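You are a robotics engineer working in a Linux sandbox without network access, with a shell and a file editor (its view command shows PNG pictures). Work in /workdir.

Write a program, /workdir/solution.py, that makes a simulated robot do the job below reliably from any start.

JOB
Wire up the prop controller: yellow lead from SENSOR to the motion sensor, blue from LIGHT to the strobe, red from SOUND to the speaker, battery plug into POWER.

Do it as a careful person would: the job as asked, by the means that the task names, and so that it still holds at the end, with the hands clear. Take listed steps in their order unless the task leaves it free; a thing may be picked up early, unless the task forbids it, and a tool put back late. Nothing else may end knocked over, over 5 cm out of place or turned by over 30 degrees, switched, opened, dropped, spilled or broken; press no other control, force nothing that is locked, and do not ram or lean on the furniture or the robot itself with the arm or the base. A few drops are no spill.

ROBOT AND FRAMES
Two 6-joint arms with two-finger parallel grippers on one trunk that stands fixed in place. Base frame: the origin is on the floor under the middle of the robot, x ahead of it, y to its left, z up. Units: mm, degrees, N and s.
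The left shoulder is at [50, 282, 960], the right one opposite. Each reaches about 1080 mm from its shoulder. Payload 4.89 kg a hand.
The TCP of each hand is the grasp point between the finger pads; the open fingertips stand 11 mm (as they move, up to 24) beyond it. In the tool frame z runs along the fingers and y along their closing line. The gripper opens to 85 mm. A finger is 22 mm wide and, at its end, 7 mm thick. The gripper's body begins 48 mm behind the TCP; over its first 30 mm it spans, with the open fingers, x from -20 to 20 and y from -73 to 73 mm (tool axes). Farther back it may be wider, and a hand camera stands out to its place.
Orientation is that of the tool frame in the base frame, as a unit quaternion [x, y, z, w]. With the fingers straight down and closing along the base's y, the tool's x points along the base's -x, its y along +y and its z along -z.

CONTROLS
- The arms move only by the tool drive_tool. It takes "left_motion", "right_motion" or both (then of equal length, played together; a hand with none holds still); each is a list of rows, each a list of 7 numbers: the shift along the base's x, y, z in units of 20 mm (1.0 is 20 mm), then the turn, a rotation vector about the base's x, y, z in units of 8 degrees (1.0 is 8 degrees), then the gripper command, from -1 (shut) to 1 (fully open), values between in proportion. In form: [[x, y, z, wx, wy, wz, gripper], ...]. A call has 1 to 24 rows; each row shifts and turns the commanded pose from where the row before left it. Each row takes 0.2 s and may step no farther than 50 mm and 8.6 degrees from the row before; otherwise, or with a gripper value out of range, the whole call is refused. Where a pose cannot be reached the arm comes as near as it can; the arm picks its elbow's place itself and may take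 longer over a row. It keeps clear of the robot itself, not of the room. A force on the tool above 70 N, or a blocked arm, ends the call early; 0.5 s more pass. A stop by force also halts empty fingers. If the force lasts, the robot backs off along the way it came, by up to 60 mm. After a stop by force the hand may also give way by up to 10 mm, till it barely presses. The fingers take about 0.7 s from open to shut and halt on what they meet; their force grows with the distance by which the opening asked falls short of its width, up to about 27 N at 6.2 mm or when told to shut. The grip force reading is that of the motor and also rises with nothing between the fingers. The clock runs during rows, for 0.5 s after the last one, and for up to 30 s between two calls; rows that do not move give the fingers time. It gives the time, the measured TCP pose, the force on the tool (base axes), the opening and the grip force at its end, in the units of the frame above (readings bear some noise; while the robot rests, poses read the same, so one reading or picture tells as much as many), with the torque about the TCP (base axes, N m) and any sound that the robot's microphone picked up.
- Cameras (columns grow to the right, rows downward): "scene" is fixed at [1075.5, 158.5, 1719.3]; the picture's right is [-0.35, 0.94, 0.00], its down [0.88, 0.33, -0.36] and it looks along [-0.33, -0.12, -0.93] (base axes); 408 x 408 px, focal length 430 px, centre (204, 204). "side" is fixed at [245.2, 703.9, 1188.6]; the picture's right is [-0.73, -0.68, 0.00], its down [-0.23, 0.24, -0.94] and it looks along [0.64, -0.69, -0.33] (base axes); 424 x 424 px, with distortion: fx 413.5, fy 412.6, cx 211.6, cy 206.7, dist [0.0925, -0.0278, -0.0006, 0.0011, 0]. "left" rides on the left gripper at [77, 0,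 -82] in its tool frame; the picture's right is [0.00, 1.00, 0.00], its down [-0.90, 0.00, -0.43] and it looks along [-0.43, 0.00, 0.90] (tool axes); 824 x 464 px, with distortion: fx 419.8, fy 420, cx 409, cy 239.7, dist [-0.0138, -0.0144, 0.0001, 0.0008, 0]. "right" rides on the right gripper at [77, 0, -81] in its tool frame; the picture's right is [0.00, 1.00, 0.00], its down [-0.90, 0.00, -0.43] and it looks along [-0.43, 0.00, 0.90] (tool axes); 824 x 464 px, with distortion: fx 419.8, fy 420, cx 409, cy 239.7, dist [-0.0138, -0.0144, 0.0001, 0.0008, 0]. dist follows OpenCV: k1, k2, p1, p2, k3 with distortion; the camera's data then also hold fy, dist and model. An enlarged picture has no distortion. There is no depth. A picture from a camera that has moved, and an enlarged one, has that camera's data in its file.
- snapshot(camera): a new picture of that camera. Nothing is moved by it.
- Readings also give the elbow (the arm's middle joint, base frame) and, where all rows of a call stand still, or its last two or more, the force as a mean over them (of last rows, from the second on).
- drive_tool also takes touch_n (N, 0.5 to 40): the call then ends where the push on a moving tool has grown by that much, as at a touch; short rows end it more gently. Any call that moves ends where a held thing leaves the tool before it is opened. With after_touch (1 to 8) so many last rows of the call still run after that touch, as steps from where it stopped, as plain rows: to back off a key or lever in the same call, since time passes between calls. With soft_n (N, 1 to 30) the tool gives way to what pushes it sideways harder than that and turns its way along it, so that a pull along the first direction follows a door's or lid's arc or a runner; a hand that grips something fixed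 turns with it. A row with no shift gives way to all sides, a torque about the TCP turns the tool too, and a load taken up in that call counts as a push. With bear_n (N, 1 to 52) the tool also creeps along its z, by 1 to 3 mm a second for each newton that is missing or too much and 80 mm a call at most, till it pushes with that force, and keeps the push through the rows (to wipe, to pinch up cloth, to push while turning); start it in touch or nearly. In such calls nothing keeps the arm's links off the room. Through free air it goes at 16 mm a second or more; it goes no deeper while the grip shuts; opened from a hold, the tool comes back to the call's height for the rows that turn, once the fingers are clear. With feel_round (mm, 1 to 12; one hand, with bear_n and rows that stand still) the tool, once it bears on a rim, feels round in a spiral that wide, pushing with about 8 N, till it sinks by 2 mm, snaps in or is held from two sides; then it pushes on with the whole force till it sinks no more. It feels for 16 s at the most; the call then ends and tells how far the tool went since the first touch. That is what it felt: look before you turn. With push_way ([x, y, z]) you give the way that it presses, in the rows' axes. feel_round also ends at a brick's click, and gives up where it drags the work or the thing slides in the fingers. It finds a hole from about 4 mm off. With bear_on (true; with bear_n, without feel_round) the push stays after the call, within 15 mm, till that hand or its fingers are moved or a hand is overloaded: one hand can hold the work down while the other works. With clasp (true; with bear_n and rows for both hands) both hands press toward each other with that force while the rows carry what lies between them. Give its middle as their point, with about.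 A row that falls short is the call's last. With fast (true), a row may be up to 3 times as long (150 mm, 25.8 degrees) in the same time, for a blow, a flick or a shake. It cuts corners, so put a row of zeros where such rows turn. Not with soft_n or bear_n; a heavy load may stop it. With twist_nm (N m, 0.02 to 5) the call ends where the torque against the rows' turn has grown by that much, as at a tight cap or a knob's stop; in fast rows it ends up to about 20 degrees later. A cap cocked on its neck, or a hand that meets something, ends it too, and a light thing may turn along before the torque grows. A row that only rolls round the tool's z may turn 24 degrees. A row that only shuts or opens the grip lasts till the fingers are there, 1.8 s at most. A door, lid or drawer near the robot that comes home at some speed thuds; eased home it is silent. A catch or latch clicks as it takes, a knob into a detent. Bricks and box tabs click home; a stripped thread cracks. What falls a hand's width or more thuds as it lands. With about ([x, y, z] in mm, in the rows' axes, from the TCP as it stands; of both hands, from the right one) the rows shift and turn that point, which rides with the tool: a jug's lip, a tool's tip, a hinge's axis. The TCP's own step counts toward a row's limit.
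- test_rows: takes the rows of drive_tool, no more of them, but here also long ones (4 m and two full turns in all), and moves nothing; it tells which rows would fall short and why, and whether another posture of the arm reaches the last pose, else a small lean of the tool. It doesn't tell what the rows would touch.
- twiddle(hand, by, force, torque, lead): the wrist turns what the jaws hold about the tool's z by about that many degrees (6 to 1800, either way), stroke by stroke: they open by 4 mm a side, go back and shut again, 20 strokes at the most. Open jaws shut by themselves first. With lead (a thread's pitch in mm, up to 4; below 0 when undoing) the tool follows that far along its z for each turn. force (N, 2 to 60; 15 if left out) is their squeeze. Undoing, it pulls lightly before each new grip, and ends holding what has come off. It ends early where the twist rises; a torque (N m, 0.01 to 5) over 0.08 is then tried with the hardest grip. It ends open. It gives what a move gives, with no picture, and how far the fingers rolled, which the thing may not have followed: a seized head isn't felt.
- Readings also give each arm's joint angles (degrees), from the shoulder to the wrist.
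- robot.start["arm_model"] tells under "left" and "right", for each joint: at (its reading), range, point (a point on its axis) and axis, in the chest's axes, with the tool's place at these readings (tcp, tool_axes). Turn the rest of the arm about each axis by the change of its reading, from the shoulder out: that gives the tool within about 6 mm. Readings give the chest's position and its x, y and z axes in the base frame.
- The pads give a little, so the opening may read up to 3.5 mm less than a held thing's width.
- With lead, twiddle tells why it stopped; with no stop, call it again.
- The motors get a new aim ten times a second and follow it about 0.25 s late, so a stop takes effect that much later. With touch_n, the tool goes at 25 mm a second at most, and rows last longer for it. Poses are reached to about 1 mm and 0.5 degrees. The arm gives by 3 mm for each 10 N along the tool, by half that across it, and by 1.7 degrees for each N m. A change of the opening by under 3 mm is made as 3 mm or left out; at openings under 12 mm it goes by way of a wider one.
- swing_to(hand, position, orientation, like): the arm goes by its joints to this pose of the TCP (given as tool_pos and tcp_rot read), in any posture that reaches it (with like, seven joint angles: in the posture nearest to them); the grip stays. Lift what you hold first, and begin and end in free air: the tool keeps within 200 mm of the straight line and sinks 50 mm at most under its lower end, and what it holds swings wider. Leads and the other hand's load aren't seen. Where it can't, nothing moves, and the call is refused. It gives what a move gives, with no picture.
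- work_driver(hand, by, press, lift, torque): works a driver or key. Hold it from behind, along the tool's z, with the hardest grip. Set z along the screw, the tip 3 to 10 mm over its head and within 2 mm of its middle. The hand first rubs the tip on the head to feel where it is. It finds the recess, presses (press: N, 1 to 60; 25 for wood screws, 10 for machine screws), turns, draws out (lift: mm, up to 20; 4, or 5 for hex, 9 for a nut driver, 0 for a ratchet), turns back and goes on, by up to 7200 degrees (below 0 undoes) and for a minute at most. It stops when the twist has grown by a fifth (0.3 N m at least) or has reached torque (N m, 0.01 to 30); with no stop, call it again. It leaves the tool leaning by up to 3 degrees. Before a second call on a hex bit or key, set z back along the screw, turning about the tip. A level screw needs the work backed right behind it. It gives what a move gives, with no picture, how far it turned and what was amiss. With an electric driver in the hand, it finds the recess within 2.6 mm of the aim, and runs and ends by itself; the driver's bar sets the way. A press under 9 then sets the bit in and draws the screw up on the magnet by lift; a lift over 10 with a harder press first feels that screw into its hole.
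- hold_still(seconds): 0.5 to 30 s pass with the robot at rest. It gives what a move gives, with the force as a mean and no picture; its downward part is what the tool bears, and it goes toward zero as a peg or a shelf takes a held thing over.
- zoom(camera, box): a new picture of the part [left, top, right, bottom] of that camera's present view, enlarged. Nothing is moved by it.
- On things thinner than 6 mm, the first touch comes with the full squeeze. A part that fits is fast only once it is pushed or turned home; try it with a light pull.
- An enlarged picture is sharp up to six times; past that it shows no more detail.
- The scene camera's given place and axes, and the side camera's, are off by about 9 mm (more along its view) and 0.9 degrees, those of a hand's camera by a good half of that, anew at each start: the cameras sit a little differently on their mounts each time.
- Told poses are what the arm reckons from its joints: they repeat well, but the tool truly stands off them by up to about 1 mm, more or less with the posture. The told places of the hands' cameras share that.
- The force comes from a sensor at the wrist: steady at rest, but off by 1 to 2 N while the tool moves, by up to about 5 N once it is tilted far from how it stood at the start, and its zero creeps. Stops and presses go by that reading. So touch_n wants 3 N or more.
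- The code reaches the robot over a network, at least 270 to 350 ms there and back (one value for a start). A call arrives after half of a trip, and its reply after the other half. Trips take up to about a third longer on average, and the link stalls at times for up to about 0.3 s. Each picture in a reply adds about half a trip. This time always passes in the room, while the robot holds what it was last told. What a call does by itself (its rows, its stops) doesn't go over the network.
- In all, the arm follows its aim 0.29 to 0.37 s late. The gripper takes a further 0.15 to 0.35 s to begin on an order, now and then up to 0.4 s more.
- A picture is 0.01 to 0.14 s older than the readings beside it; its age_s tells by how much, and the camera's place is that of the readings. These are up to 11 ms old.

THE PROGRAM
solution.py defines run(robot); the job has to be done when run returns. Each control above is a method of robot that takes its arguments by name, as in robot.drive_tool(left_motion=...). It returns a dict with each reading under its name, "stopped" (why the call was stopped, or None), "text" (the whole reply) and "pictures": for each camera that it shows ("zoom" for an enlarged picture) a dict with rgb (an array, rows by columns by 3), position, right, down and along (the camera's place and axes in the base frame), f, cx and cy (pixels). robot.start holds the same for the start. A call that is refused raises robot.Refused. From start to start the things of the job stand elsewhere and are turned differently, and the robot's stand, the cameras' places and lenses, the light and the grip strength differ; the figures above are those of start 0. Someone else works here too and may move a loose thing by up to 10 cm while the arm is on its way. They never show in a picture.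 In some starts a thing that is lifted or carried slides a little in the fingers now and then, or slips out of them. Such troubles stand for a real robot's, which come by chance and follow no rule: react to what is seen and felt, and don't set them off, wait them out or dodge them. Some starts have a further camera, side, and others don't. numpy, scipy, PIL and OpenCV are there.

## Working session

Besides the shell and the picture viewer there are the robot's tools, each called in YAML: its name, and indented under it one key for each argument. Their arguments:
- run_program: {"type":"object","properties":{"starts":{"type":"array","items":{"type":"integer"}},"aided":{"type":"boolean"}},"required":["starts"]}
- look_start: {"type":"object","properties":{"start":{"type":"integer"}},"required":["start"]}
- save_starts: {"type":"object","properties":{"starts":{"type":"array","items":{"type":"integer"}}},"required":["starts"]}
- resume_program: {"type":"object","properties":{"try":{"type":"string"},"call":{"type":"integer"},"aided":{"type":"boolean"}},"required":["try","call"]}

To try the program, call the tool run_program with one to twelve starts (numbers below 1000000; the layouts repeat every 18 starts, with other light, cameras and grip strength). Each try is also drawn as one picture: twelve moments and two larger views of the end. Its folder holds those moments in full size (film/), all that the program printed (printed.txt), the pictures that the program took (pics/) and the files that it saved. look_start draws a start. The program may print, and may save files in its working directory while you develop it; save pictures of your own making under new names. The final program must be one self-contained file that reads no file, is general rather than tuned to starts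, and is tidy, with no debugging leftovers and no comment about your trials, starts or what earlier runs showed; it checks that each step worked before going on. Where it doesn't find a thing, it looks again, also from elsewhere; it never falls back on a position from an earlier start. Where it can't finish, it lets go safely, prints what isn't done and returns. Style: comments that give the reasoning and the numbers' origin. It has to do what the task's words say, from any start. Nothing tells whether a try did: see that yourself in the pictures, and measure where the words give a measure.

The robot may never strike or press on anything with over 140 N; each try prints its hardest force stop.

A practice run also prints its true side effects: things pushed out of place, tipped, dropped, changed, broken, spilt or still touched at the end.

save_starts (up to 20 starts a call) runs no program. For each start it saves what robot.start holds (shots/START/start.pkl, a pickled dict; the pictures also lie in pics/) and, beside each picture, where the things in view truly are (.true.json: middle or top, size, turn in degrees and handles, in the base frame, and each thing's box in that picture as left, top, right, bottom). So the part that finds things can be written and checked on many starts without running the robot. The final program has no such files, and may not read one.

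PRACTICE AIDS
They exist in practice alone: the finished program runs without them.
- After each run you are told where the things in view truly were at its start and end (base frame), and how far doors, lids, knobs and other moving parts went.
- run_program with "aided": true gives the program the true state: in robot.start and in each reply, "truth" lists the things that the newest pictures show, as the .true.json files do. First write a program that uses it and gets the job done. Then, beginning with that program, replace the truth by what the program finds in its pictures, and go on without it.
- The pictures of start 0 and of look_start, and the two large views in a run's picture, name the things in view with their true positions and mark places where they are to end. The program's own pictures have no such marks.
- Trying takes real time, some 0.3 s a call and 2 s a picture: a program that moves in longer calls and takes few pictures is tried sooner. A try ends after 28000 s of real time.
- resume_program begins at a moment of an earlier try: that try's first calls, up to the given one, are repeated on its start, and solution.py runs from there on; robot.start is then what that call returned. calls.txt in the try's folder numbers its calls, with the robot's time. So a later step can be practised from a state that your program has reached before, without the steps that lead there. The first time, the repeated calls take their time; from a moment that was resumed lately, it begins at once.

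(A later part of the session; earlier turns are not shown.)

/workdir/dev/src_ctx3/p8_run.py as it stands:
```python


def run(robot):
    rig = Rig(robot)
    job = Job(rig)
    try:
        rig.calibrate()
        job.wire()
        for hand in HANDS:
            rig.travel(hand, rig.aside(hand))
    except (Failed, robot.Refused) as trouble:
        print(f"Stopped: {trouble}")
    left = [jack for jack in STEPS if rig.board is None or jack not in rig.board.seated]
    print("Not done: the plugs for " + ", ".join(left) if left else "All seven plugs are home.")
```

```bash
cd /workdir; cat src/p1_cam.py src/p3_plug.py
```

```text
# ---------------------------------------------------------------- pictures

class View:
    """A picture with its camera, corrected for the camera's tint and its mount's error.

    The error is a shift and a rotation vector, both in the camera's own axes.
    """

    def __init__(self, camera, picture, mount, tint):
        self.camera = camera
        self.rgb = np.asarray(picture["rgb"] / tint, np.float32)
        self.focal = np.array([picture["f"], picture.get("fy", picture["f"])])
        self.centre = np.array([picture["cx"], picture["cy"]])
        self.dist = np.asarray(picture.get("dist", np.zeros(5)), float)
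        self.told_place = np.asarray(picture["position"], float)
        self.told_axes = frame(picture["along"], picture["right"])
        self.screens = []  # (place, axes, boxes) of the things that block this view
        self.board = None
        self.remount(mount)

    def remount(self, mount):
        self.place = self.told_place + self.told_axes @ mount[:3]
        self.axes = self.told_axes @ turn(mount[3:])

    def project(self, points):
        q = (np.asarray(points, float) - self.place) @ self.axes
        # The lens formula holds only within the field of view; what lies
        # farther out or behind is put well outside the picture.
        depth = np.maximum(q[..., 2], 1e-3)
        x, y = np.clip(q[..., 0] / depth, -1.4, 1.4), np.clip(q[..., 1] / depth, -1.1, 1.1)
        k1, k2, p1, p2, k3 = self.dist
        r = x * x + y * y
        gain = 1 + r * (k1 + r * (k2 + r * k3))
        bent = np.stack([x * gain + 2 * p1 * x * y + p2 * (r + 2 * x * x),
                         y * gain + 2 * p2 * x * y + p1 * (r + 2 * y * y)], -1)
        return self.centre + self.focal * bent

    def colours(self, pixels):
        """Colours at an array of pixel places that has two or more axes before the last."""
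        at = pixels.reshape(len(pixels), -1, 2).astype(np.float32)
        found = cv2.remap(self.rgb, at, None, cv2.INTER_LINEAR, borderMode=cv2.BORDER_REPLICATE)
        return found.reshape(pixels.shape[:-1] + (3,))

    def frames(self, points):
        pixels = self.project(points)
        size = np.array(self.rgb.shape[1::-1])
        return np.all((pixels > 1) & (pixels < size - 2), -1)

    def sees(self, points):
        """Whether each point is in the picture and behind none of the screens."""
        seen = self.frames(points)
        for place, axes, boxes in self.screens:
            seen &= ~hidden(self.place, points, place, axes, boxes)
        return seen

    def backed_by(self, points, colour):
        """Whether something of that colour is behind each point, so that its pixel tells nothing."""
        beyond = self.place + 3 * (points - self.place)
        return hidden(self.place, beyond, self.board.origin, self.board.axes, painted_boxes(colour))

    def tells(self, points, colour):
        return self.sees(points) & ~self.backed_by(points, colour)

    def grain(self, point):
        """The size of a pixel at this point."""
        return float(np.dot(point - self.place, self.axes[:, 2]) / self.focal[0])


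def likeness(rgb, colour):
    """How much each pixel looks like a paint, from 0 to 1.

    Ratios of the channels keep their value in shade.  As logarithms of
    (red/green, blue/green) they measure: table (-0.1, -0.15), yellow
    (0.2, -1.0), blue (-0.35, 0.4), red (0.85, -0.2), the controller's orange
    (0.55, -0.65), the board's wood (0.2, -0.4), black (0.03, -0.05).  The 8
    keeps the grain of dark pixels from counting.
    """
    r, g, b = np.moveaxis(np.log(rgb + 8), -1, 0)
    warm, cool = r - g, b - g
    if colour == "yellow":
        # Above the controller it turns orange, but stays poorer in blue than that.
        return np.maximum(ramp(cool, -0.45, -0.7) * ramp(warm, 0.48, 0.36),
                          ramp(cool + 0.45 * warm, -0.58, -0.72))
    if colour == "blue":
        # Above the controller it turns a dark violet.
        return np.maximum(ramp(cool - warm, 0.2, 0.45), ramp(cool, 0.15, 0.25))
    if colour == "red":
        return ramp(warm, 0.25, 0.5) * ramp(cool + 0.45 * warm, -0.22, -0.08)
    if colour == "orange":
        return ramp(warm, 0.3, 0.42) * ramp(cool + 0.45 * warm, -0.08, -0.22)
    # Black plastic reads 15 to 50, up to 90 where it shines, and is grey; the
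    # table stays green and the wood brown in shade.
    grey = ramp(np.abs(cool - warm + 0.08), 0.3, 0.18) * ramp(-(warm + cool) / 2, 0.09, 0.05)
    return ramp(rgb.max(-1), 115, 90) * np.maximum(grey, ramp(rgb.max(-1), 34, 24))


# ---------------------------------------------------------------- plugs

# Measured in close-ups: a body whose section is a square with round corners,
# a tapered sleeve behind it, and a round pin (length, radius) in front.
BODY_LENGTH, BODY_HALF, CORNER_RADIUS = 27.2, 7.0, 4.2
SLEEVE_LENGTH, SLEEVE_RADII = 9.2, (4.0, 2.8)
PINS = {"yellow": (13.0, 1.7), "blue": (13.0, 1.7), "red": (29.0, 3.1), "black": (9.0, 2.7)}
LEAD_RADIUS = 2.25


@dataclass
class Plug:
    colour: str
    face: np.ndarray  # where the pin leaves the body
    axis: np.ndarray  # towards the pin's tip
    flat: np.ndarray  # roughly the normal of one flat side
    score: float = 0.0

    def at(self, along):
        return self.face + np.multiply.outer(along, self.axis)

    @property
    def pin(self):
        return PINS[self.colour][0]

    @property
    def tip(self):
        return self.at(self.pin)

    @property
    def middle(self):
        return self.at(-BODY_LENGTH / 2)

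    @property
    def tail(self):
        return self.at(-BODY_LENGTH - SLEEVE_LENGTH)

    def to_tool(self, place, axes):
        return self.to_base(-place @ axes, axes.T)

    def to_base(self, place, axes):
        return replace(self, face=place + axes @ self.face, axis=axes @ self.axis,
                       flat=axes @ self.flat)


# Spots at which a plug shows its colour (weight above 0) or doesn't: along the
# axis from the face, across it, weight.  Sleeve and pin tell tail from tip.
SPOTS = np.array([(s, c, 1) for s in (-24.5, -19, -13.5, -8, -2.5) for c in (-5, 0, 5)]
                 + [(s, 0, 2) for s in (-30, -33, -36)]
                 + [(s, c, -1) for s in (-23, -17, -10, -4) for c in (-10.3, 10.3)]
                 + [(s, c, -1) for s in (-30, -35) for c in (-6.3, 6.3)]
                 + [(2.5, c, -1.5) for c in (-5.3, 5.3)] + [(s, 0, -1) for s in (4, 8, 18)])


def match(views, colour, faces, axes):
    """How well each of many poses of a plug fits the colours in the views, up to 1."""
    along, across, weight = SPOTS.T
    sums, counts = np.zeros((2, len(faces))), np.zeros((2, len(faces)))
    sides = np.array([weight * (weight > 0), -weight * (weight < 0)])
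    for view in views:
        sight = unit(faces - view.place)
        side = unit(np.cross(axes, sight))
        slant = np.abs(np.sum(axes * sight, -1))[:, None]
        # Seen at a slant, the body's ends reach farther along its axis.
        bulge = slant / np.sqrt(np.maximum(1 - slant ** 2, 0.05))
        bulge = bulge * np.sqrt(np.maximum((BODY_HALF + 1) ** 2 - across ** 2, 0))
        shifted = along + bulge * (weight < 0) * np.sign(along + BODY_LENGTH / 2)
        spots = faces[:, None] + shifted[..., None] * axes[:, None] + across[:, None] * side[:, None]
        seen = view.tells(spots, colour)
        sums += sides @ (likeness(view.colours(view.project(spots)), colour) * seen).T
        counts += sides @ seen.T
    shares = sums / np.maximum(counts, 1e-6)
    # A plug of which little can be seen does not count as a good fit.
    enough = ramp((counts / sides.sum(1)[:, None]).min(0), 0.1, 0.55)
    return (shares[0] - shares[1]) * enough


def best_match(views, colour, middles, axes, flat=UP):
    """The best of all pairs of a body's middle and a direction."""
    middles, axes = np.repeat(middles, len(axes), 0), np.tile(axes, (len(middles), 1))
    faces = middles + axes * BODY_LENGTH / 2
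    scores = match(views, colour, faces, axes)
    # Poses a millimetre apart fit alike; the middle of those is the best guess.
    k = scores.argmax()
    alike = ((scores > scores[k] - 0.02) & (axes @ axes[k] > 0.9)
             & (np.linalg.norm(middles - middles[k], axis=1) < 5))
    return Plug(colour, faces[alike].mean(0), unit(axes[alike].mean(0)), flat, float(scores[k]))


def directions(tilts, pitch):
    """Unit vectors about `pitch` degrees apart, at each of some tilts from the level."""
    return np.concatenate([
        np.cos(tilt) * heading(np.linspace(0, 360, int(360 * np.cos(tilt) / pitch) + 1, endpoint=False))
        + np.sin(tilt) * UP for tilt in np.radians(tilts)])


def refine(views, plug, reach, swing):
    """The best match among poses shifted level by up to `reach` and turned by up to `swing`."""
    shifts = level_grid((-reach, -reach), (reach + 0.1, reach + 0.1), max(1.0, reach / 6), 0)
    hinge = frame(plug.axis, plug.flat)[:, 0]
    axes = turn(np.linspace(-swing, swing, 7)[:, None] * hinge) @ plug.axis
    return best_match(views, plug.colour, plug.middle + shifts.reshape(-1, 3), axes, plug.flat)


def thick_spots(view, colour, board):
    """Places on the table where the colour shows a patch as thick as a plug, but no larger."""
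    pitch = 2.0
    grid = board.to_base(level_grid((-200, -520), (480, 520), pitch, BODY_HALF))
    like = likeness(view.colours(view.project(grid)), colour)
    like *= view.frames(grid) & ~view.backed_by(grid, colour)
    # Blurred so, a body stands out by 0.65 and a lead by 0.4.
    bump = ndimage.gaussian_filter(like, 3.5 / pitch) - ndimage.gaussian_filter(like, 16 / pitch)
    peaks = (bump > 0.42) & (bump == ndimage.maximum_filter(bump, 11))
    return grid[peaks][np.argsort(-bump[peaks])][:20]


def find_plugs(views, colour, board, anywhere=False):
    """The loose plugs of a colour, the best fitting first.

    They are sought lying level on the table or the board, and with `anywhere`
    also leaning on something or hanging by their lead.
    """
    standing = [board.jack(name) + UP * BODY_LENGTH / 2 for name in board.seated]
    axes = directions(np.arange(-90, 91, 18) if anywhere else [0], 15)
    plugs = []
    for view in views:
        for spot in thick_spots(view, colour, board):
            ray = (view.place - spot) / (view.place[2] - spot[2])
            middles = spot + np.arange(0, 90, 3.7)[:, None] * ray
            gap = np.minimum(board.distance(middles), board.above_table(middles))
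            seen = np.array([v.tells(middles, colour) for v in views])
            shown = np.array([likeness(v.colours(v.project(middles[None]))[0], colour) for v in views])
            # It takes two views to tell where a plug is that doesn't lie on anything.
            placed = (gap < BODY_HALF + 2.5) | (anywhere & (seen.sum(0) > 1))
            middles = middles[placed & (gap > 3) & seen.any(0) & np.all(~seen | (shown > 0.3), 0)]
            if not len(middles) or any(length(middles - plug).min() < 14 for plug in standing):
                continue
            plug = best_match(views, colour, middles, axes)
            if plug.score > 0.4:
                plug.flat = UP if abs(plug.axis[2]) < 0.9 else board.axes[:, 0]
                plugs.append(refine(views, refine(views, plug, 6, 18), 2, 6))
    plugs.sort(key=lambda p: -p.score)
    return [p for k, p in enumerate(plugs)
            if p.score > 0.6 and all(length(p.middle - q.middle) > 15 for q in plugs[:k])]


def outline(plug, eye):
    """Pieces of the plug's outline as seen from the eye.

    Returns for each its place in the frame (across, depth, axis), its
    direction, a point inside the plug, half its length and whether it is on
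    the pin; and that frame.
    """
    sight = unit(plug.middle - eye)
    axes = frame(plug.axis, np.cross(plug.axis, sight))
    slant = float(np.dot(plug.axis, sight))
    lean = np.sqrt(max(1 - slant ** 2, 0.02))
    bulge = abs(slant) / lean
    normals = heading(np.arange(1.5, 360, 3.0))
    roll = turn(UP * bearing(plug.flat @ axes))
    section = (np.sign(normals) * (BODY_HALF - CORNER_RADIUS) + normals * CORNER_RADIUS) @ roll.T
    normals = normals @ roll.T
    pin_length, pin_radius = PINS[plug.colour]
    taper = (SLEEVE_RADII[0] - SLEEVE_RADII[1]) / SLEEVE_LENGTH
    pieces = []
    for side in (-1, 1):
        widest = section[(side * normals[:, 0]).argmax()]
        for s in np.linspace(3.5 - BODY_LENGTH, -3.2, 7):
            pieces.append((widest + s * UP, UP, s * UP, 1.5, False))
        for back in np.arange(SLEEVE_LENGTH - 2, 1.5 + 6 * bulge, -3):
            s, r = -BODY_LENGTH - back, SLEEVE_RADII[0] - taper * back
            pieces.append(((side * r, 0, s), (side * taper, 0, 1), s * UP, 1.2, False))
        for s in np.arange(pin_length - 2.8, 1.5 + 6.5 * bulge, -2.5):
            pieces.append(((side * pin_radius, 0, s), UP, s * UP, 1.2, True))
    # At each end one half of the section is in outline.  Its edge is rounded
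    # off by 1.2 mm.
    for out, s, stem in ((1, -1.2, pin_radius), (-1, 1.2 - BODY_LENGTH, SLEEVE_RADII[0])):
        half = normals[:, 1] * out * slant * np.dot(axes[:, 1], sight) <= 0
        rim, facing = (section - 1.2 * normals)[half], normals[half]
        for across in (-5.0, -4.0, -3.0, 3.0, 4.0, 5.0):
            if abs(across) > stem + 0.7:
                k = np.abs(rim[:, 0] - across).argmin()
                normal = unit(facing[k] * abs(slant) + out * lean * abs(facing[k, 1]) * UP)
                pieces.append((rim[k] + s * UP + 1.2 * normal, np.cross(UP, facing[k]),
                               -BODY_LENGTH / 2 * UP, 0.4, False))
    return [np.array(column) for column in zip(*pieces)] + [axes]


def find_edges(view, plug, reach, with_pin):
    """Look across each piece of the outline for the plug's true edge.

    Returns, for the pieces in view, their places, the frame of those places,
    and the edges' pixels, outward normals and weights.
    """
    local, way, inner, half, on_pin, axes = outline(plug, view.place)
    points = plug.face + local @ axes.T
    grain = view.grain(plug.middle)
    pixels = view.project(points)
    tangent = unit(view.project(points + 0.1 * way @ axes.T) - pixels)
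    normal = tangent[:, ::-1] * [1, -1]
    outward = np.sum(normal * (pixels - view.project(plug.face + inner @ axes.T)), 1)
    normal *= np.sign(outward)[:, None]

    step = 0.05
    gap = int(max(0.25, grain) / step)
    border = 3 * gap + 36
    offsets = np.arange(-int(reach / step) - border, int(reach / step) + border + 1) * step
    runs = np.linspace(-1, 1, 9)[None, :, None] * half[:, None, None] * tangent[:, None]
    samples = (pixels[:, None, None] + runs[:, None] / grain
               + offsets[None, :, None, None] * normal[:, None, None] / grain)
    rgb = ndimage.gaussian_filter1d(view.colours(samples).mean(2), gap / 2, axis=1)

    def shifted(values, by):
        return values[:, border + by:values.shape[1] - border + by]

    change = shifted(rgb, gap) - shifted(rgb, -gap)
    contrast = np.linalg.norm(change / (shifted(rgb, 3 * gap) + shifted(rgb, -3 * gap) + 40), axis=-1)
    like = likeness(rgb, plug.colour)
    # A flank mirrors its surroundings, so the paint may show only farther in.
    inside = np.max([shifted(like, -3 * gap - k) * (1 - k / 90) for k in (0, 12, 24, 36)], 0)
    painted = (0.25 + 0.75 * inside) * (1 - 0.7 * shifted(like, 3 * gap))
    strength = contrast * np.where(on_pin[:, None], 1.0, painted)
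    offsets = shifted(offsets[None], 0)[0]
    found = (strength * np.exp(-0.7 * (offsets / reach) ** 2)).argmax(1)
    # The paint picks the edge; its place is where the contrast alone peaks.
    near = np.abs(np.arange(len(offsets)) - found[:, None]) <= gap
    peak = (contrast * near).argmax(1)
    weight = ramp(strength[np.arange(len(found)), found], 0.02, 0.12)
    margin = unit((local - inner) @ axes.T)
    seen = view.sees(points + margin) & view.sees(points - margin) & (with_pin | ~on_pin)
    edges = pixels + normal * offsets[peak, None] / grain
    return local[seen], axes, edges[seen], normal[seen], weight[seen]


def fit_plug(views, plug, place_doubt=10.0, axis_doubt=20.0):
    """Fit a plug's pose to its edges in the views, from a guess good to 2 mm.

    One view tells little about depth, so the doubts say how far the guess may
    be off along x, y and z.  The score is the share of the outline found.
    """
    guess = plug
    for reach, with_pin in ((3.0, False), (1.6, False), (0.9, True), (0.6, True)):
        found = [find_edges(view, plug, reach, with_pin) for view in views]
        weights = np.concatenate([f[4] for f in found])
        hinges = frame(plug.axis, plug.flat)
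        slack = max(0.12, reach / 8)

        def moved(v):
            swing = turn(hinges @ v[3:])
            return plug.middle + v[:3] + swing @ (plug.face - plug.middle), swing

        def gaps(v):
            face, swing = moved(v)
            return np.concatenate([
                np.sum((view.project(face + local @ (swing @ axes).T) - edges) * normal, 1)
                * view.grain(face) for view, (local, axes, edges, normal, _) in zip(views, found)])

        def misses(v):
            off = (plug.middle + v[:3] - guess.middle) / place_doubt
            lean = np.degrees(moved(v)[1] @ plug.axis - guess.axis) / axis_doubt
            gap = gaps(v) / slack
            return np.concatenate([np.sign(gap) * np.sqrt(weights * np.log1p(gap ** 2)), off, lean,
                                   v[5:] / 8])

        v = least_squares(misses, np.zeros(6), x_scale=[1, 1, 1, 3, 3, 8]).x
        hits = np.sum(weights * (np.abs(gaps(v)) < 0.35))
        face, swing = moved(v)
        plug = Plug(plug.colour, face, swing @ plug.axis, swing @ plug.flat,
                    float(hits / max(len(weights), 12)))
    return plug
```

```bash
cd /workdir; cat src/p4_arm.py src/p5_rig.py
```

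```text
# ---------------------------------------------------------------- the arms' shape

# The left arm's measures, from robot.start["arm_model"]; the right arm mirrors it.
ARM_BASE = np.array([60.0, 420.0, 960.0])
UPPER_ARM, FOREARM, SIDE_STEP, WRIST_LINK, HAND_LENGTH = 425.0, 392.2, 134.0, 100.0, 242.1
JOINT_RANGES = np.array([(-95, 112), (-90, 164), (-66, 273), (10, 170), (-175, 175)])
FINGERTIP, FINGER_HALF = 24.0, 11.0  # how far the nearly shut fingers reach; half their width
PROPS_HEIGHT = 35.0  # of the things that lie about beside the board
# Balls that cover the hand (tool frame) and then the arm, and their radii.
HAND_BALLS = np.array([(0, -28, -8), (0, 28, -8), (0, -38, -58), (0, 38, -58), (0, 0, -110),
                       (82, 0, -97)])
BALL_RADII = np.array([32, 32, 42, 42, 55, 24] + [45] * 3 + [50] * 5 + [48] * 5 + [68] * 6)

Posture = namedtuple("Posture", "slack roll balls")


def posture(hand, places, axes):
    """The arm's elbow-up posture at tool poses.

    slack: how far it is from its limits, in mm of reach with a joint's degree
    counted as 3 mm; roll: the last joint's angle; balls: the middles of the
    balls that cover it.
    """
    mirror = np.array([1, 1 if hand == "left" else -1, 1])
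    x, z = axes[..., 0] * mirror, axes[..., 2] * mirror
    wrist = places * mirror - HAND_LENGTH * z - ARM_BASE
    aside = np.arcsin(SIDE_STEP / np.maximum(length(wrist[..., :2]), SIDE_STEP))
    ahead = heading(np.degrees(np.arctan2(wrist[..., 1], wrist[..., 0]) + aside))
    normal = np.cross(UP, ahead)  # of the plane in which the arm bends
    link = unit(np.cross(z, normal))
    knuckle = wrist - WRIST_LINK * link
    out, high = dot(knuckle, ahead), knuckle[..., 2]
    reach = np.hypot(out, high)

    def corner(a, b, opposite):
        return np.arccos(np.clip((a * a + b * b - opposite * opposite) / (2 * a * b), -1, 1))

    lean = np.arctan2(out, high) - corner(UPPER_ARM, reach, FOREARM)
    bend = np.pi - corner(UPPER_ARM, FOREARM, reach)
    pitch = np.pi / 2 + lean + bend - np.arctan2(dot(link, ahead), link[..., 2])
    roll = np.arctan2(-dot(np.cross(link, x), z), -dot(link, x))
    joints = np.degrees(np.stack([lean, bend, pitch, np.arccos(-dot(z, normal)), roll], -1))
    spare = np.minimum(joints - JOINT_RANGES[:, 0], JOINT_RANGES[:, 1] - joints).min(-1)
    slack = np.minimum(UPPER_ARM + FOREARM - reach, 3 * spare)

    elbow = UPPER_ARM * (np.sin(lean)[..., None] * ahead + np.cos(lean)[..., None] * UP)
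    fore_end = knuckle + SIDE_STEP * normal
    arm = [wrist + s * z for s in (95, 45, -15)]
    arm += [knuckle + s * link for s in (45, -15)] + [knuckle + s * normal for s in (50, 100, 145)]
    arm += [elbow + s * (fore_end - elbow) for s in np.linspace(0.15, 0.85, 5)]
    arm += [elbow] + [s * elbow - SIDE_STEP * normal for s in np.linspace(0.2, 1, 5)]
    balls = np.concatenate([places[..., None, :] + HAND_BALLS @ np.swapaxes(axes, -1, -2),
                            (np.stack(arm, -2) + ARM_BASE) * mirror], -2)
    return Posture(slack, joints[..., 4] * mirror[1], balls)


def hand_boxes(opening):
    """Boxes that cover the hand, in the tool frame: four of the fingers, four
    of their linkage, then those of the gripper's body and of the camera."""
    half, w = opening / 2, FINGER_HALF
    tip = FINGERTIP - 13 * ramp(opening, 20, 85) ** 2  # the fingers swing back as they open
    boxes = []
    for x, y, z in ((w, (half, half + 7), (tip - 7, tip)),
                    (w, (half, half + 13), (tip - 37, tip - 7)),
                    (14, (half, half + 36), (tip - 68, tip - 37)),
                    (20, (0, 73), (-80, -44))):
        boxes += [((-x, y[0], z[0]), (x, y[1], z[1])), ((-x, -y[1], z[0]), (x, -y[0], z[1]))]
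    return boxes + [((-38, -40, -145), (38, 40, -80)), ((-54, -20, -117), (-28, 20, -80)),
                    ((38, -12, -115), (99, 12, -90))]


def box_edges(low, high, pitch):
    """Points along the edges of a box."""
    lines = [np.linspace(a, b, int((b - a) / pitch) + 2) for a, b in zip(low, high)]
    points = np.column_stack(combinations(*lines))
    return points[((points == low) | (points == high)).sum(1) >= 2]


def clearance(board, hand, places, axes, opening):
    """The room that hand and arm have at tool poses, less what each part should keep.

    The fingers may come right down to the work; the bulky parts keep some
    millimetres from the board and stay above whatever lies on the table.
    """
    room = []
    for k, (low, high) in enumerate(hand_boxes(opening)):
        pitch, margin, cover = (8, 0, 0) if k < 4 else (20, 3, 0) if k < 6 else (25, 5, PROPS_HEIGHT)
        points = places[..., None, :] + box_edges(low, high, pitch) @ np.swapaxes(axes, -1, -2)
        room.append(np.minimum(board.distance(points), board.above_table(points, cover)).min(-1) - margin)
    arm = slice(len(HAND_BALLS), None)
    balls = posture(hand, places, axes).balls[..., arm, :]
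    gaps = np.minimum(board.distance(balls), board.above_table(balls, PROPS_HEIGHT))
    return np.min(room + [(gaps - BALL_RADII[arm] - 8).min(-1)], 0)


def arms_gap(balls, others):
    """The least distance between two arms, given by their balls."""
    gaps = length(balls[..., :, None, :] - others) - BALL_RADII[:, None] - BALL_RADII
    return gaps.min((-1, -2))


def sweep(hand, start, goal, pivot=0.0, count=120):
    """Poses between two, with the point `pivot` along the tool's z going straight.

    The roll is spread evenly over the last joint's angle, so that the wrist
    takes the way round that its range allows.
    """
    s = np.linspace(0, 1, count)[:, None]
    axes = turn(s * align(start[1][:, 2], goal[1][:, 2])) @ start[1]
    first, last = (place + pivot * rot[:, 2] for place, rot in (start, goal))
    places = first + s * (last - first) - pivot * axes[..., 2]
    rolls = (1 - s) * posture(hand, *start).roll + s * posture(hand, *goal).roll
    return places, axes @ turn((rolls - posture(hand, places, axes).roll[:, None]) * UP)


def paced(places, axes, pace):
    """Poses one row apart (`pace` mm or 7 degrees) along many close ones, without the first."""
    effort = np.maximum(length(np.diff(places, axis=0)) / pace,
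                        length(turn_between(axes[:-1], axes[1:])) / 7)
    effort = np.concatenate([[0], np.cumsum(effort + 1e-9)])
    marks = np.linspace(0, effort[-1], int(effort[-1]) + 2)[1:]
    return (np.column_stack([np.interp(marks, effort, column) for column in places.T]),
            Slerp(effort, Rotation.from_matrix(axes))(marks).as_matrix())


# ---------------------------------------------------------------- moving and looking

def other(hand):
    return "right" if hand == "left" else "left"


class Rig:
    """The robot's hands and cameras, and what is known of the board."""

    def __init__(self, robot):
        self.robot, self.reading = robot, robot.start
        self.board = None
        self.snaps = 0  # how many the microphone has picked up
        self.opening = {hand: min(self.width(hand), 85.0) for hand in HANDS}  # as last asked
        self.mounts = {camera: np.zeros(6) for camera in ("scene",) + HANDS}
        self.tints = {camera: np.ones(3) for camera in self.mounts}
        self.lenses = {}  # each hand camera's pose in its tool frame
        for hand in HANDS:
            picture, (place, axes) = robot.start["pictures"][hand], self.pose(hand)
            self.lenses[hand] = ((picture["position"] - place) @ axes,
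                                 axes.T @ frame(picture["along"], picture["right"]))

    def pose(self, hand):
        return (np.array(self.reading[hand + "_tool_pos"], float),
                Rotation.from_quat(self.reading[hand + "_tcp_rot"]).as_matrix())

    def force(self, hand):
        return np.array(self.reading[hand + "_force"], float)

    def width(self, hand):
        return float(self.reading[hand + "_gripper_width"])

    def balls(self, hand):
        return posture(hand, *self.pose(hand)).balls

    def call(self, control, **arguments):
        try:
            return getattr(self.robot, control)(**arguments)
        except self.robot.Refused as refusal:
            raise Failed(f"the robot refused a call ({refusal})") from refusal

    def drive(self, hand, steps, **options):
        """Play steps (shift, rotation vector), one a row; returns why they stopped, or None."""
        rows = [[*step[:3] / 20, *step[3:] / 8, self.opening[hand] / 42.5 - 1]
                for step in np.array(steps, float)]
        for first in range(0, len(rows), 24):
            self.reading = self.call(
                "drive_tool", **{hand + "_motion": np.array(rows[first:first + 24]).tolist()}, **options)
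            self.snaps += any(line.startswith("heard") and "snap" in line
                              for line in self.reading["text"].splitlines())
            if self.reading["stopped"]:
                break
        return self.reading["stopped"]

    def grip(self, hand, opening):
        if opening != self.opening[hand]:
            self.opening[hand] = opening
            self.drive(hand, np.zeros((1, 6)))

    def shift(self, hand, way, pace=15.0, **options):
        count = int(length(way) / pace) + 1
        return self.drive(hand, [[*way / count, 0, 0, 0]] * count, **options)

    def follow(self, hand, places, axes, pace, **options):
        """Go along close poses, of which the first is the present one."""
        places, axes = (np.concatenate([whole[:1], part])
                        for whole, part in zip((places, axes), paced(places, axes, pace)))
        steps = np.column_stack([np.diff(places, axis=0), turn_between(axes[:-1], axes[1:])])
        # The arm lags by a third of a second: a still row lets it come to rest.
        return self.drive(hand, np.vstack([steps, np.zeros(6)]), **options)

    def move(self, hand, goal, pace=20.0, **options):
        """Go straight to a pose; returns why the move stopped, or None."""
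        place, axes = self.pose(hand)
        s = np.linspace(0, 1, 120)[:, None]
        return self.follow(hand, place + s * (goal[0] - place),
                           turn(s * turn_between(axes, goal[1])) @ axes, pace, **options)

    def is_at(self, hand, goal, margin=3.0):
        place, axes = self.pose(hand)
        return length(goal[0] - place) < margin and length(turn_between(axes, goal[1])) < margin

    def margins(self, hand, places, axes):
        """How far poses are from the arm's limits, the other arm, the board and, last, its leads."""
        arm = posture(hand, places, axes)
        return [3 * arm.slack, arms_gap(arm.balls, self.balls(other(hand))) - 15] + [
            clearance(replace(self.board, wary=wary), hand, places, axes, self.opening[hand])
            for wary in (False, True)]

    def room(self, hand, places, axes):
        return np.min(self.margins(hand, places, axes), 0)

    def route(self, hand, goal, leash=None):
        """The first of ever wider detours to a pose that has room enough, else the roomiest.

        leash: gives one more margin for poses.  Only that to the leads may be
        used up, as they give way.
        """
        def margins(places, axes):
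            return np.array(([leash(places, axes)] if leash else []) + self.margins(hand, places, axes))

        start = self.pose(hand)
        enough = np.minimum(25, np.minimum(margins(*start), margins(*goal)) - 3)
        outward = 1 if hand == "left" else -1
        best, least = None, np.inf
        for detour in ((0, 0, 0), (-20, 0, 40), (-30, 0, 90), (-80, 0, 160), (-60, 120 * outward, 120),
                       (-160, 160 * outward, 200)):
            stops = [start, (start[0] + detour, start[1]), (goal[0] + detour, goal[1]), goal]
            for pivot in (FINGERTIP, -HAND_LENGTH):
                legs = [sweep(hand, a, b, pivot) for a, b in zip(stops, stops[1:])]
                way = [np.concatenate(part) for part in zip(*legs)]
                left = margins(*paced(*way, 25)).min(-1)
                lack = np.maximum(enough - left, 0).sum()
                if lack == 0:
                    return way
                if lack < least and np.all(left[:-1] > np.minimum(enough[:-1], 0) - 3):
                    best, least = way, lack
        if best is None:
            raise Failed(f"no free way for the {hand} hand")
        return best

    def travel(self, hand, goal, pace=40.0, leash=None, **options):
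        """Go to a pose through free air, round whatever is in the way."""
        if self.is_at(hand, goal):
            return
        stopped = self.follow(hand, *self.route(hand, goal, leash), pace, **options)
        if not stopped and not self.is_at(hand, goal):
            stopped = self.move(hand, goal, **options)
        if stopped or not self.is_at(hand, goal, 6):
            raise Failed(f"the {hand} hand did not get where it should ({stopped})")

    def screens(self, camera):
        """Both hands with their wrists, and the board, as things that block a camera's view."""
        screens = []
        for hand in HANDS:
            *gripper, housing = hand_boxes(self.width(hand))
            behind = [] if hand == camera else [housing, ((-45, -45, -295), (45, 45, -145))]
            screens.append((*self.pose(hand), gripper + behind))
        if self.board:
            screens.append(self.board.screen())
        return screens

    def look(self, camera, target=None, span=None):
        """A new view; with a target, enlarged to show about `span` mm around it."""
        if target is None:
            picture = self.call("snapshot", camera=camera)["pictures"][camera]
        else:
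            picture = dict(self.robot.start["pictures"][camera])
            if camera in HANDS:
                (place, axes), (offset, lens) = self.pose(camera), self.lenses[camera]
                picture.update(position=place + axes @ offset, right=axes @ lens[:, 0],
                               along=axes @ lens[:, 2])
            whole = View(camera, picture, self.mounts[camera], self.tints[camera])
            size = np.array(whole.rgb.shape[1::-1])
            # Past six times an enlargement shows no more detail.
            box = size * np.clip(span / whole.grain(target) / size[1], 1 / 6, 1)
            corner = np.clip(whole.project(target) - box / 2, 0, size - box)
            picture = self.call("zoom", camera=camera, box=[int(v) for v in (*corner, *corner + box)])
            picture = picture["pictures"]["zoom"]
        view = View(camera, picture, self.mounts[camera], self.tints[camera])
        view.screens, view.board = self.screens(camera), self.board
        return view

    def camera_poses(self, hand, eyes, target, roll=0.0):
        """For each eye point, a tool pose whose camera looks at the target from there.

        Returns places, axes and costs.  The turn about the line of sight is
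        free: the pose should have room, with the last joint near `roll`.
        """
        offset, lens = self.lenses[hand]
        spins = turn(np.arange(0, 360, 20.0)[:, None] * UP)
        axes = frame(target - eyes, heading(37.0))[:, None] @ spins @ lens.T
        places = eyes[:, None] - axes @ offset
        arm = posture(hand, places, axes)
        room = np.full(arm.slack.shape, -1.0)
        able = arm.slack > 15
        if able.any():
            room[able] = self.room(hand, places[able], axes[able])
        costs = np.where(room > 15, np.abs(arm.roll - roll) / 90 + ramp(room, 60, 15), np.inf)
        rows, picks = np.arange(len(eyes)), costs.argmin(1)
        return places[rows, picks], axes[rows, picks], costs[rows, picks]

    def point_camera(self, hand, eye, target, roll=0.0):
        """Bring a hand's camera as near to an eye point as it can get, looking at the target."""
        offsets = np.column_stack(combinations((0, -50, -100, -170), (-70, 0, 70), (-50, 0, 50)))
        places, axes, costs = self.camera_poses(hand, eye + offsets, target, roll)
        costs = costs + length(offsets) / 80
        if not np.isfinite(costs.min()):
            raise Failed(f"the {hand} camera cannot be pointed at the work")
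        self.travel(hand, (places[costs.argmin()], axes[costs.argmin()]))

    def aside(self, hand):
        """A pose in front of the hand's own shoulder, out of the other's way."""
        return np.array([540.0, 500.0 if hand == "left" else -500.0, 1080.0]), frame(-UP, heading(180.0))

    def lookout(self, hand, further=False):
        """Point a hand's camera at the leads from high above, or at the board's near side."""
        side = 1 if hand == "left" else -1
        eye, target = ((-90, 260, 380), (40, 60, 0)) if further else ((40, 190, 420), (190, 110, 0))
        self.point_camera(hand, *(self.board.to_base(np.multiply(p, (1, side, 1))) for p in (eye, target)))

    def calibrate(self):
        """Find the board, and from its rings the error of each hand camera's mount."""
        self.board = self.first_sight()
        sightings = []
        for hand, side in zip(HANDS, (1, -1)):
            self.travel(other(hand), self.aside(other(hand)))
            # A mount's shift and turn can be told apart only from several
            # distances, slants and rolls.
            for eye, target, roll in (((-80, 0, 380), (0, 0, 45), 0), ((-30, 70, 270), (0, 50, 45), 90),
                                      ((-60, -90, 270), (0, -70, 45), -90),
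                                      ((-170, 190, 230), (0, 0, 45), 0), ((40, 230, 400), (130, 130, 0), 0)):
                self.point_camera(hand, *(self.board.to_base(np.multiply(p, (1, side, 1)))
                                          for p in (eye, target)), roll * side)
                view = self.look(hand)
                view.screens.pop()  # the board's place is too rough yet to tell what it hides
                rough = spot_board(view, [self.board.table]) or self.board
                rings = {name: find_ring(view, name, rough.jack(name), 6) for name in JACKS}
                sightings += [(view, name, view.project(ring))
                              for name, ring in rings.items() if ring is not None]
                if len(sightings) >= 4:
                    self.board, self.mounts, miss = adjust(rough, self.mounts, sightings)
            if sum(view.camera == hand for view, _, _ in sightings) < 12 or miss > 0.6:
                raise Failed(f"the {hand} camera does not make out the jacks")
            self.tints[hand] *= read_tint({v for v, _, _ in sightings if v.camera == hand}, self.board)

    def first_sight(self):
        """The board's rough pose, from the scene camera or else from a hand's."""
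        tables = np.arange(660, 830, 20.0)  # the heights at which such a robot can work
        board = spot_board(self.look("scene"), tables)
        for hand in HANDS:
            if board is None:
                board = spot_board(self.look(hand), tables)
            if board is None:
                self.move(hand, self.aside(hand), 40)
                board = spot_board(self.look("scene"), tables) or spot_board(self.look(hand), tables)
        if board is None:
            raise Failed("the controller is not in sight")
        return board
```

```bash
cd /workdir; cat src/p6_grip.py; cat src/p8_run.py
```

```text
# ---------------------------------------------------------------- choosing poses

LEAD_LENGTHS = {"yellow": 320.0, "blue": 320.0, "red": 320.0, "black": 255.0}
BENDS = 70.0  # how much of a lead its bends at both ends use up
RELEASE_OPENING = 24.0  # 5 mm of air beside a plug, and clear of the next one, 42 mm away
APPROACH = 65.0  # from this far back the hand's own camera has the whole plug in view


@dataclass
class Grip:
    hand: str
    place: np.ndarray
    axes: np.ndarray
    opening: float
    firm: bool  # fit for pushing the plug in; else only for moving it to a better place
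    cost: float

    def backed_off(self, by):
        return self.place - by * self.axes[:, 2], self.axes


@dataclass
class Hold:
    hand: str
    plug: Plug  # in the tool frame
    origin: Plug  # as it lay
    roll: float  # of the last joint then
    jack: str


def grip_poses(plug, slant, roll, side, back, depth, offset):
    """Tool poses with a finger on each side of a plug.

    slant: between the fingers and the plug's axis; roll: about that axis;
    side: 1 with the camera towards the pin, else -1; back: of the fingertips'
    middle behind the face; depth: of their lower corner past the axis;
    offset: off centre along the closing line.
    """
    up = turn(roll[:, None] * plug.axis) @ frame(plug.axis, plug.flat)[:, 0]
    sin, cos = np.sin(np.radians(slant))[:, None], np.cos(np.radians(slant))[:, None]
    axes = frame(cos * plug.axis - sin * up, side[:, None] * (sin * plug.axis + cos * up))
    tips = (plug.at(-back) - (depth[:, None] - FINGER_HALF * np.abs(cos)) * up
            + offset[:, None] * axes[..., 1])
    return tips - FINGERTIP * axes[..., 2], axes


def clutter(views, points, floor, board, plug):
    """Those of the points at which the views agree on a lead or a prop, other than this plug.

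    A lead that lies at the height `floor` and along the line between two
    cameras fits any other height as well, so a higher point counts only where
    such a lead does not explain it.
    """
    own_axes = frame(plug.axis, plug.flat)

    def witnesses(spots, colour):
        half = BODY_HALF + (4 if colour in (plug.colour, "black") else 0)  # its blur and shadow
        own = [((-half, -half, -BODY_LENGTH - half + 5), (half, half, half - 5)),
               ((3 - half, 3 - half, -BODY_LENGTH - 16), (half - 3, half - 3, plug.pin + 2))]
        told = np.array([v.tells(spots, colour) & ~hidden(v.place, spots, plug.face, own_axes, own)
                         for v in views])
        shown = np.array([likeness(v.colours(v.project(spots[None]))[0], colour) > 0.5 for v in views])
        return told.sum(0), np.all(shown | ~told, 0)

    raised = points[:, 2] > floor + 1
    taken = np.zeros(len(points), bool)
    for colour in ("yellow", "blue", "red", "black", "orange"):
        count, agreed = witnesses(points, colour)
        found = agreed & (count > raised)
        if colour in ("black", "orange"):  # the boxes and their shade are known already
            found[found] = board.distance(points[found]) > 4
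        doubtful = found & raised
        if doubtful.any():
            rays = [(v.place, points[doubtful] - v.place) for v in views]
            found[doubtful] = ~np.any([witnesses(eye + ray * (floor - eye[2]) / ray[:, 2:], colour)[1]
                                       for eye, ray in rays], 0)
        taken |= found
    return points[taken]


def clutter_near(views, board, plug):
    """Points on the leads that lie beside a plug or pass over it."""
    span = np.array([50.0, 50.0])
    rest = min(plug.middle[2], plug.tip[2], plug.tail[2]) - BODY_HALF
    floor = LEAD_RADIUS + (board.table if rest < board.table + 6 else rest)
    layers = [level_grid(plug.middle[:2] - span, plug.middle[:2] + span, 1.5, floor + rise).reshape(-1, 3)
              for rise in (0, 7, 14, 21, 28)]
    return clutter(views, np.concatenate(layers), floor, board, plug) + 0.9 * LEAD_RADIUS * UP


def in_the_jaws(points, places, axes, openings):
    """For each tool pose, how many of the points the fingers would land on or pinch."""
    counts = []
    for place, rot, opening in zip(places, axes, openings):
        x, y, z = np.abs(((points - place) @ rot - [0, 0, FINGERTIP - 20]).T)
        counts.append(np.sum((x < FINGER_HALF + 1) & (z < 20.3) & (y > 3) & (y < opening / 2 + 8)))
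    return np.array(counts)


def upright_pose(board, hand, held, jack):
    """The tool pose that seats a held plug in a jack, or None.

    The hand stands on the robot's side, if it can a little towards its own
    shoulder, which leaves the view free for the other hand's camera.
    """
    azimuths = np.arange(-50, 51, 5.0)
    axes = frame(-UP, heading(board.yaw + azimuths)) @ frame(held.axis, UP).T
    places = board.jack(jack) - axes @ held.face
    slack = np.minimum(*(posture(hand, places + rise * UP, axes).slack for rise in (0, 100)))
    room = clearance(board, hand, places + 3 * UP, axes, RELEASE_OPENING)
    costs = np.abs(azimuths - (-10 if hand == "left" else 10)) / 30 + ramp(slack, 50, 10) + ramp(room, 6, 0)
    costs[(slack < 10) | (room < 0)] = np.inf
    return (places[costs.argmin()], axes[costs.argmin()]) if np.isfinite(costs.min()) else None


def anchor(board, colour):
    """Where the other end of a plug's lead is fixed, or None if it is loose."""
    if colour == "black":
        return board.to_base(BATTERY_OUTLET)
    mates = board.holding(colour)
    return board.jack(mates[0]) + (BODY_LENGTH + SLEEVE_LENGTH) * UP if mates else None


def swing_sense(board, jack):
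    """Which way round a plug must go to its jack: 1 counter-clockwise, -1 clockwise, 0 either.

    A lead runs out from its fixed end and has to come back in a plain arch.
    Taken the other way round it gets a full twist, which throws the arch over
    the jacks that are still to be used.
    """
    fixed = anchor(board, JACKS[jack][2])
    return 0 if fixed is None else np.sign(JACKS[jack][0] - board.to_local(fixed)[1])


def handy_yaw(board, plug, jack):
    """Which way a plug should point on the table, for the wrist to take it the right way round."""
    sense = swing_sense(board, jack)
    return board.yaw + 55 * sense if sense else bearing(plug.axis)


def best_grip(board, hand, plug, jack, views, moves):
    """The best way for a hand to take a plug, or None.

    moves: how often a plug has been moved for this jack already; each time
    makes a poor firm grip more acceptable.
    """
    rolls = (-16, -8, 0, 8, 16) if abs(plug.axis[2]) < 0.7 else np.arange(0, 360, 15)
    depths, jaws = (5.5, 3.8, 2.0), np.array([(26, 0), (20, 0), (22, -2.5), (22, 2.5)])
    # A firm grip takes the body's rear, so that the fingers' other corner ends
    # 3.5 mm above the box.  Any part will do to drag a plug by, even its sleeve.
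    firm = combinations(np.arange(50, 81, 5.0), rolls, [1], [0], depths, range(len(jaws)))
    firm[3] = 3.5 + FINGER_HALF * np.sin(np.radians(firm[0]))
    loose = combinations(np.arange(45, 136, 15.0), rolls, (1, -1), (0, 13.6, 27, 40), depths, range(len(jaws)))
    slant, roll, side, back, depth, jaw = (np.concatenate(pair) for pair in zip(firm, loose))
    opening, offset = jaws[jaw].T
    places, axes = grip_poses(plug, slant, roll, side, back, depth, offset)
    # The deeper the pads cover the body's flat sides, the less it can turn between them.
    cover = depth - FINGER_HALF * np.abs(np.cos(np.radians(slant)))
    is_firm = (np.arange(len(slant)) < len(firm[0])) & (cover > -2)
    # The last joint runs against the plug's yaw, and stands near 0 at the jack.
    arm = posture(hand, places, axes)
    twists = swing_sense(board, jack) * arm.roll < -45
    roll_as_laid = arm.roll + bearing(plug.axis) - handy_yaw(board, plug, jack)
    costs = (np.where(is_firm, np.abs(slant - 65) / 40 + 5 * twists,
                      3 + 1.5 * moves + np.abs(back - 13.6) / 12 + 3 * ramp(np.abs(roll_as_laid), 140, 175))
             + 0.8 * ramp(cover, 1, -3) + np.abs(np.sin(np.radians(2 * roll))) + 0.3 * (jaw > 0))
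    slack = np.minimum(arm.slack, posture(hand, places - APPROACH * axes[..., 2], axes).slack)
    costs += np.where(slack > 5, 2 * ramp(slack, 45, 5) ** 2, np.inf)
    for width in np.unique(opening):
        some = np.isfinite(costs) & (opening == width)
        if some.any():
            room, to_leads = (clearance(replace(board, wary=wary), hand, places[some], axes[some], width)
                              for wary in (False, True))
            costs[some] += np.where(room > 0.3, 1.2 * ramp(room, 1.5, 0.3), np.inf) + 3 * ramp(to_leads, -5, -45)
    some = np.isfinite(costs)
    leads = clutter_near(views, board, plug)
    costs[some] += 6 * np.sqrt(in_the_jaws(leads, places[some], axes[some], opening[some]) / 20)
    for k in np.argsort(costs)[:min(200, some.sum())]:
        if not is_firm[k] or upright_pose(board, hand, plug.to_tool(places[k], axes[k]), jack):
            return Grip(hand, places[k], axes[k], opening[k], bool(is_firm[k]), costs[k])
    return None


def resting_pose(board, hold, views):
    """A tool pose that lays a held plug down where it is easy to take again, or None.

    It should end up clear of the board and the other leads, well within a
    hand's reach, and with its own lead running out straight behind it.
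    """
    hand, held, origin = hold.hand, hold.plug, hold.origin
    x, y, yaw = combinations(np.arange(140, 300, 15.0), np.arange(-280, 261, 20.0), np.arange(-175, 180, 10.0))
    middles, ways = board.to_base(np.column_stack([x, y, np.full_like(x, BODY_HALF)])), heading(yaw)
    # However the plug sits in the fingers, these come down steeply, to 1 mm above the table.
    slant = np.radians(np.clip(angle_between(held.axis, UP), 55, 125))
    axes = frame(np.cos(slant) * ways - np.sin(slant) * UP, np.copysign(1, held.axis[0]) * ways)
    places = middles - axes @ held.middle
    places[:, 2] = board.table + 1 + FINGERTIP * np.sin(slant) + FINGER_HALF * abs(np.cos(slant))

    shift = length(middles - origin.middle)
    costs = np.abs(yaw - handy_yaw(board, origin, hold.jack)) / 60 + 2 * ramp(shift, 30, 15)
    fixed = anchor(board, held.colour)
    if fixed is None:
        costs += shift / 100
    else:
        spans = middles - (BODY_LENGTH / 2 + SLEEVE_LENGTH) * ways - fixed
        easy = LEAD_LENGTHS[held.colour] - BENDS
        costs += length((spans - easy * ways)[:, :2]) / 60 + np.where(length(spans) < easy + 20, 0, np.inf)

    floor = board.to_base(level_grid((90, -360), (360, 360), 3, LEAD_RADIUS)).reshape(-1, 3)
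    taken = clutter(views, floor, board.table + LEAD_RADIUS, board, origin)
    taken = taken[~np.any([likeness(v.colours(v.project(taken[None]))[0], held.colour) > 0.5
                           for v in views], 0)] if len(taken) else taken
    spine = middles[:, None] + np.linspace(-25, 15 + held.pin, 5)[:, None] * ways[:, None]
    costs += 3 * ramp(cKDTree(taken).query(spine)[0].min(1), 32, 10)
    costs += 3 * ramp(replace(board, wary=True).distance(spine).min(1), 45, 15)
    # How well the usual firm grip, slanted by 60 degrees, would reach it there.
    usual = frame(0.5 * ways - 0.87 * UP, ways)
    reach = np.max([posture(h, middles - 80 * usual[..., 2], usual).slack for h in HANDS], 0)
    costs += 4 * ramp(reach, 55, 5)
    # The wrist should not get there by a whole turn more than the plug needs.
    low, high = (posture(hand, places + rise * UP, axes) for rise in (0, 40))
    costs += 5 * (np.abs(low.roll + yaw - hold.roll - bearing(origin.axis)) > 120)
    costs[np.minimum(low.slack, high.slack) < 6] = np.inf
    for k in np.argsort(costs)[:300]:
        if np.isfinite(costs[k]) and clearance(board, hand, places[k] + 3 * UP, axes[k], RELEASE_OPENING) > 0:
            return places[k], axes[k]
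    return None


def run(robot):
    rig = Rig(robot)
    with reported("Stopped"):
        rig.calibrate()
        Job(rig).wire()
    if rig.board:
        for hand in HANDS:
            with reported("Clearing the hands"):
                rig.grip(hand, 85.0)
                rig.travel(hand, rig.aside(hand))
    left = [jack for jack in STEPS if rig.board is None or jack not in rig.board.seated]
    print("Not done: the plugs for " + ", ".join(left) if left else "All seven plugs are home.")
```

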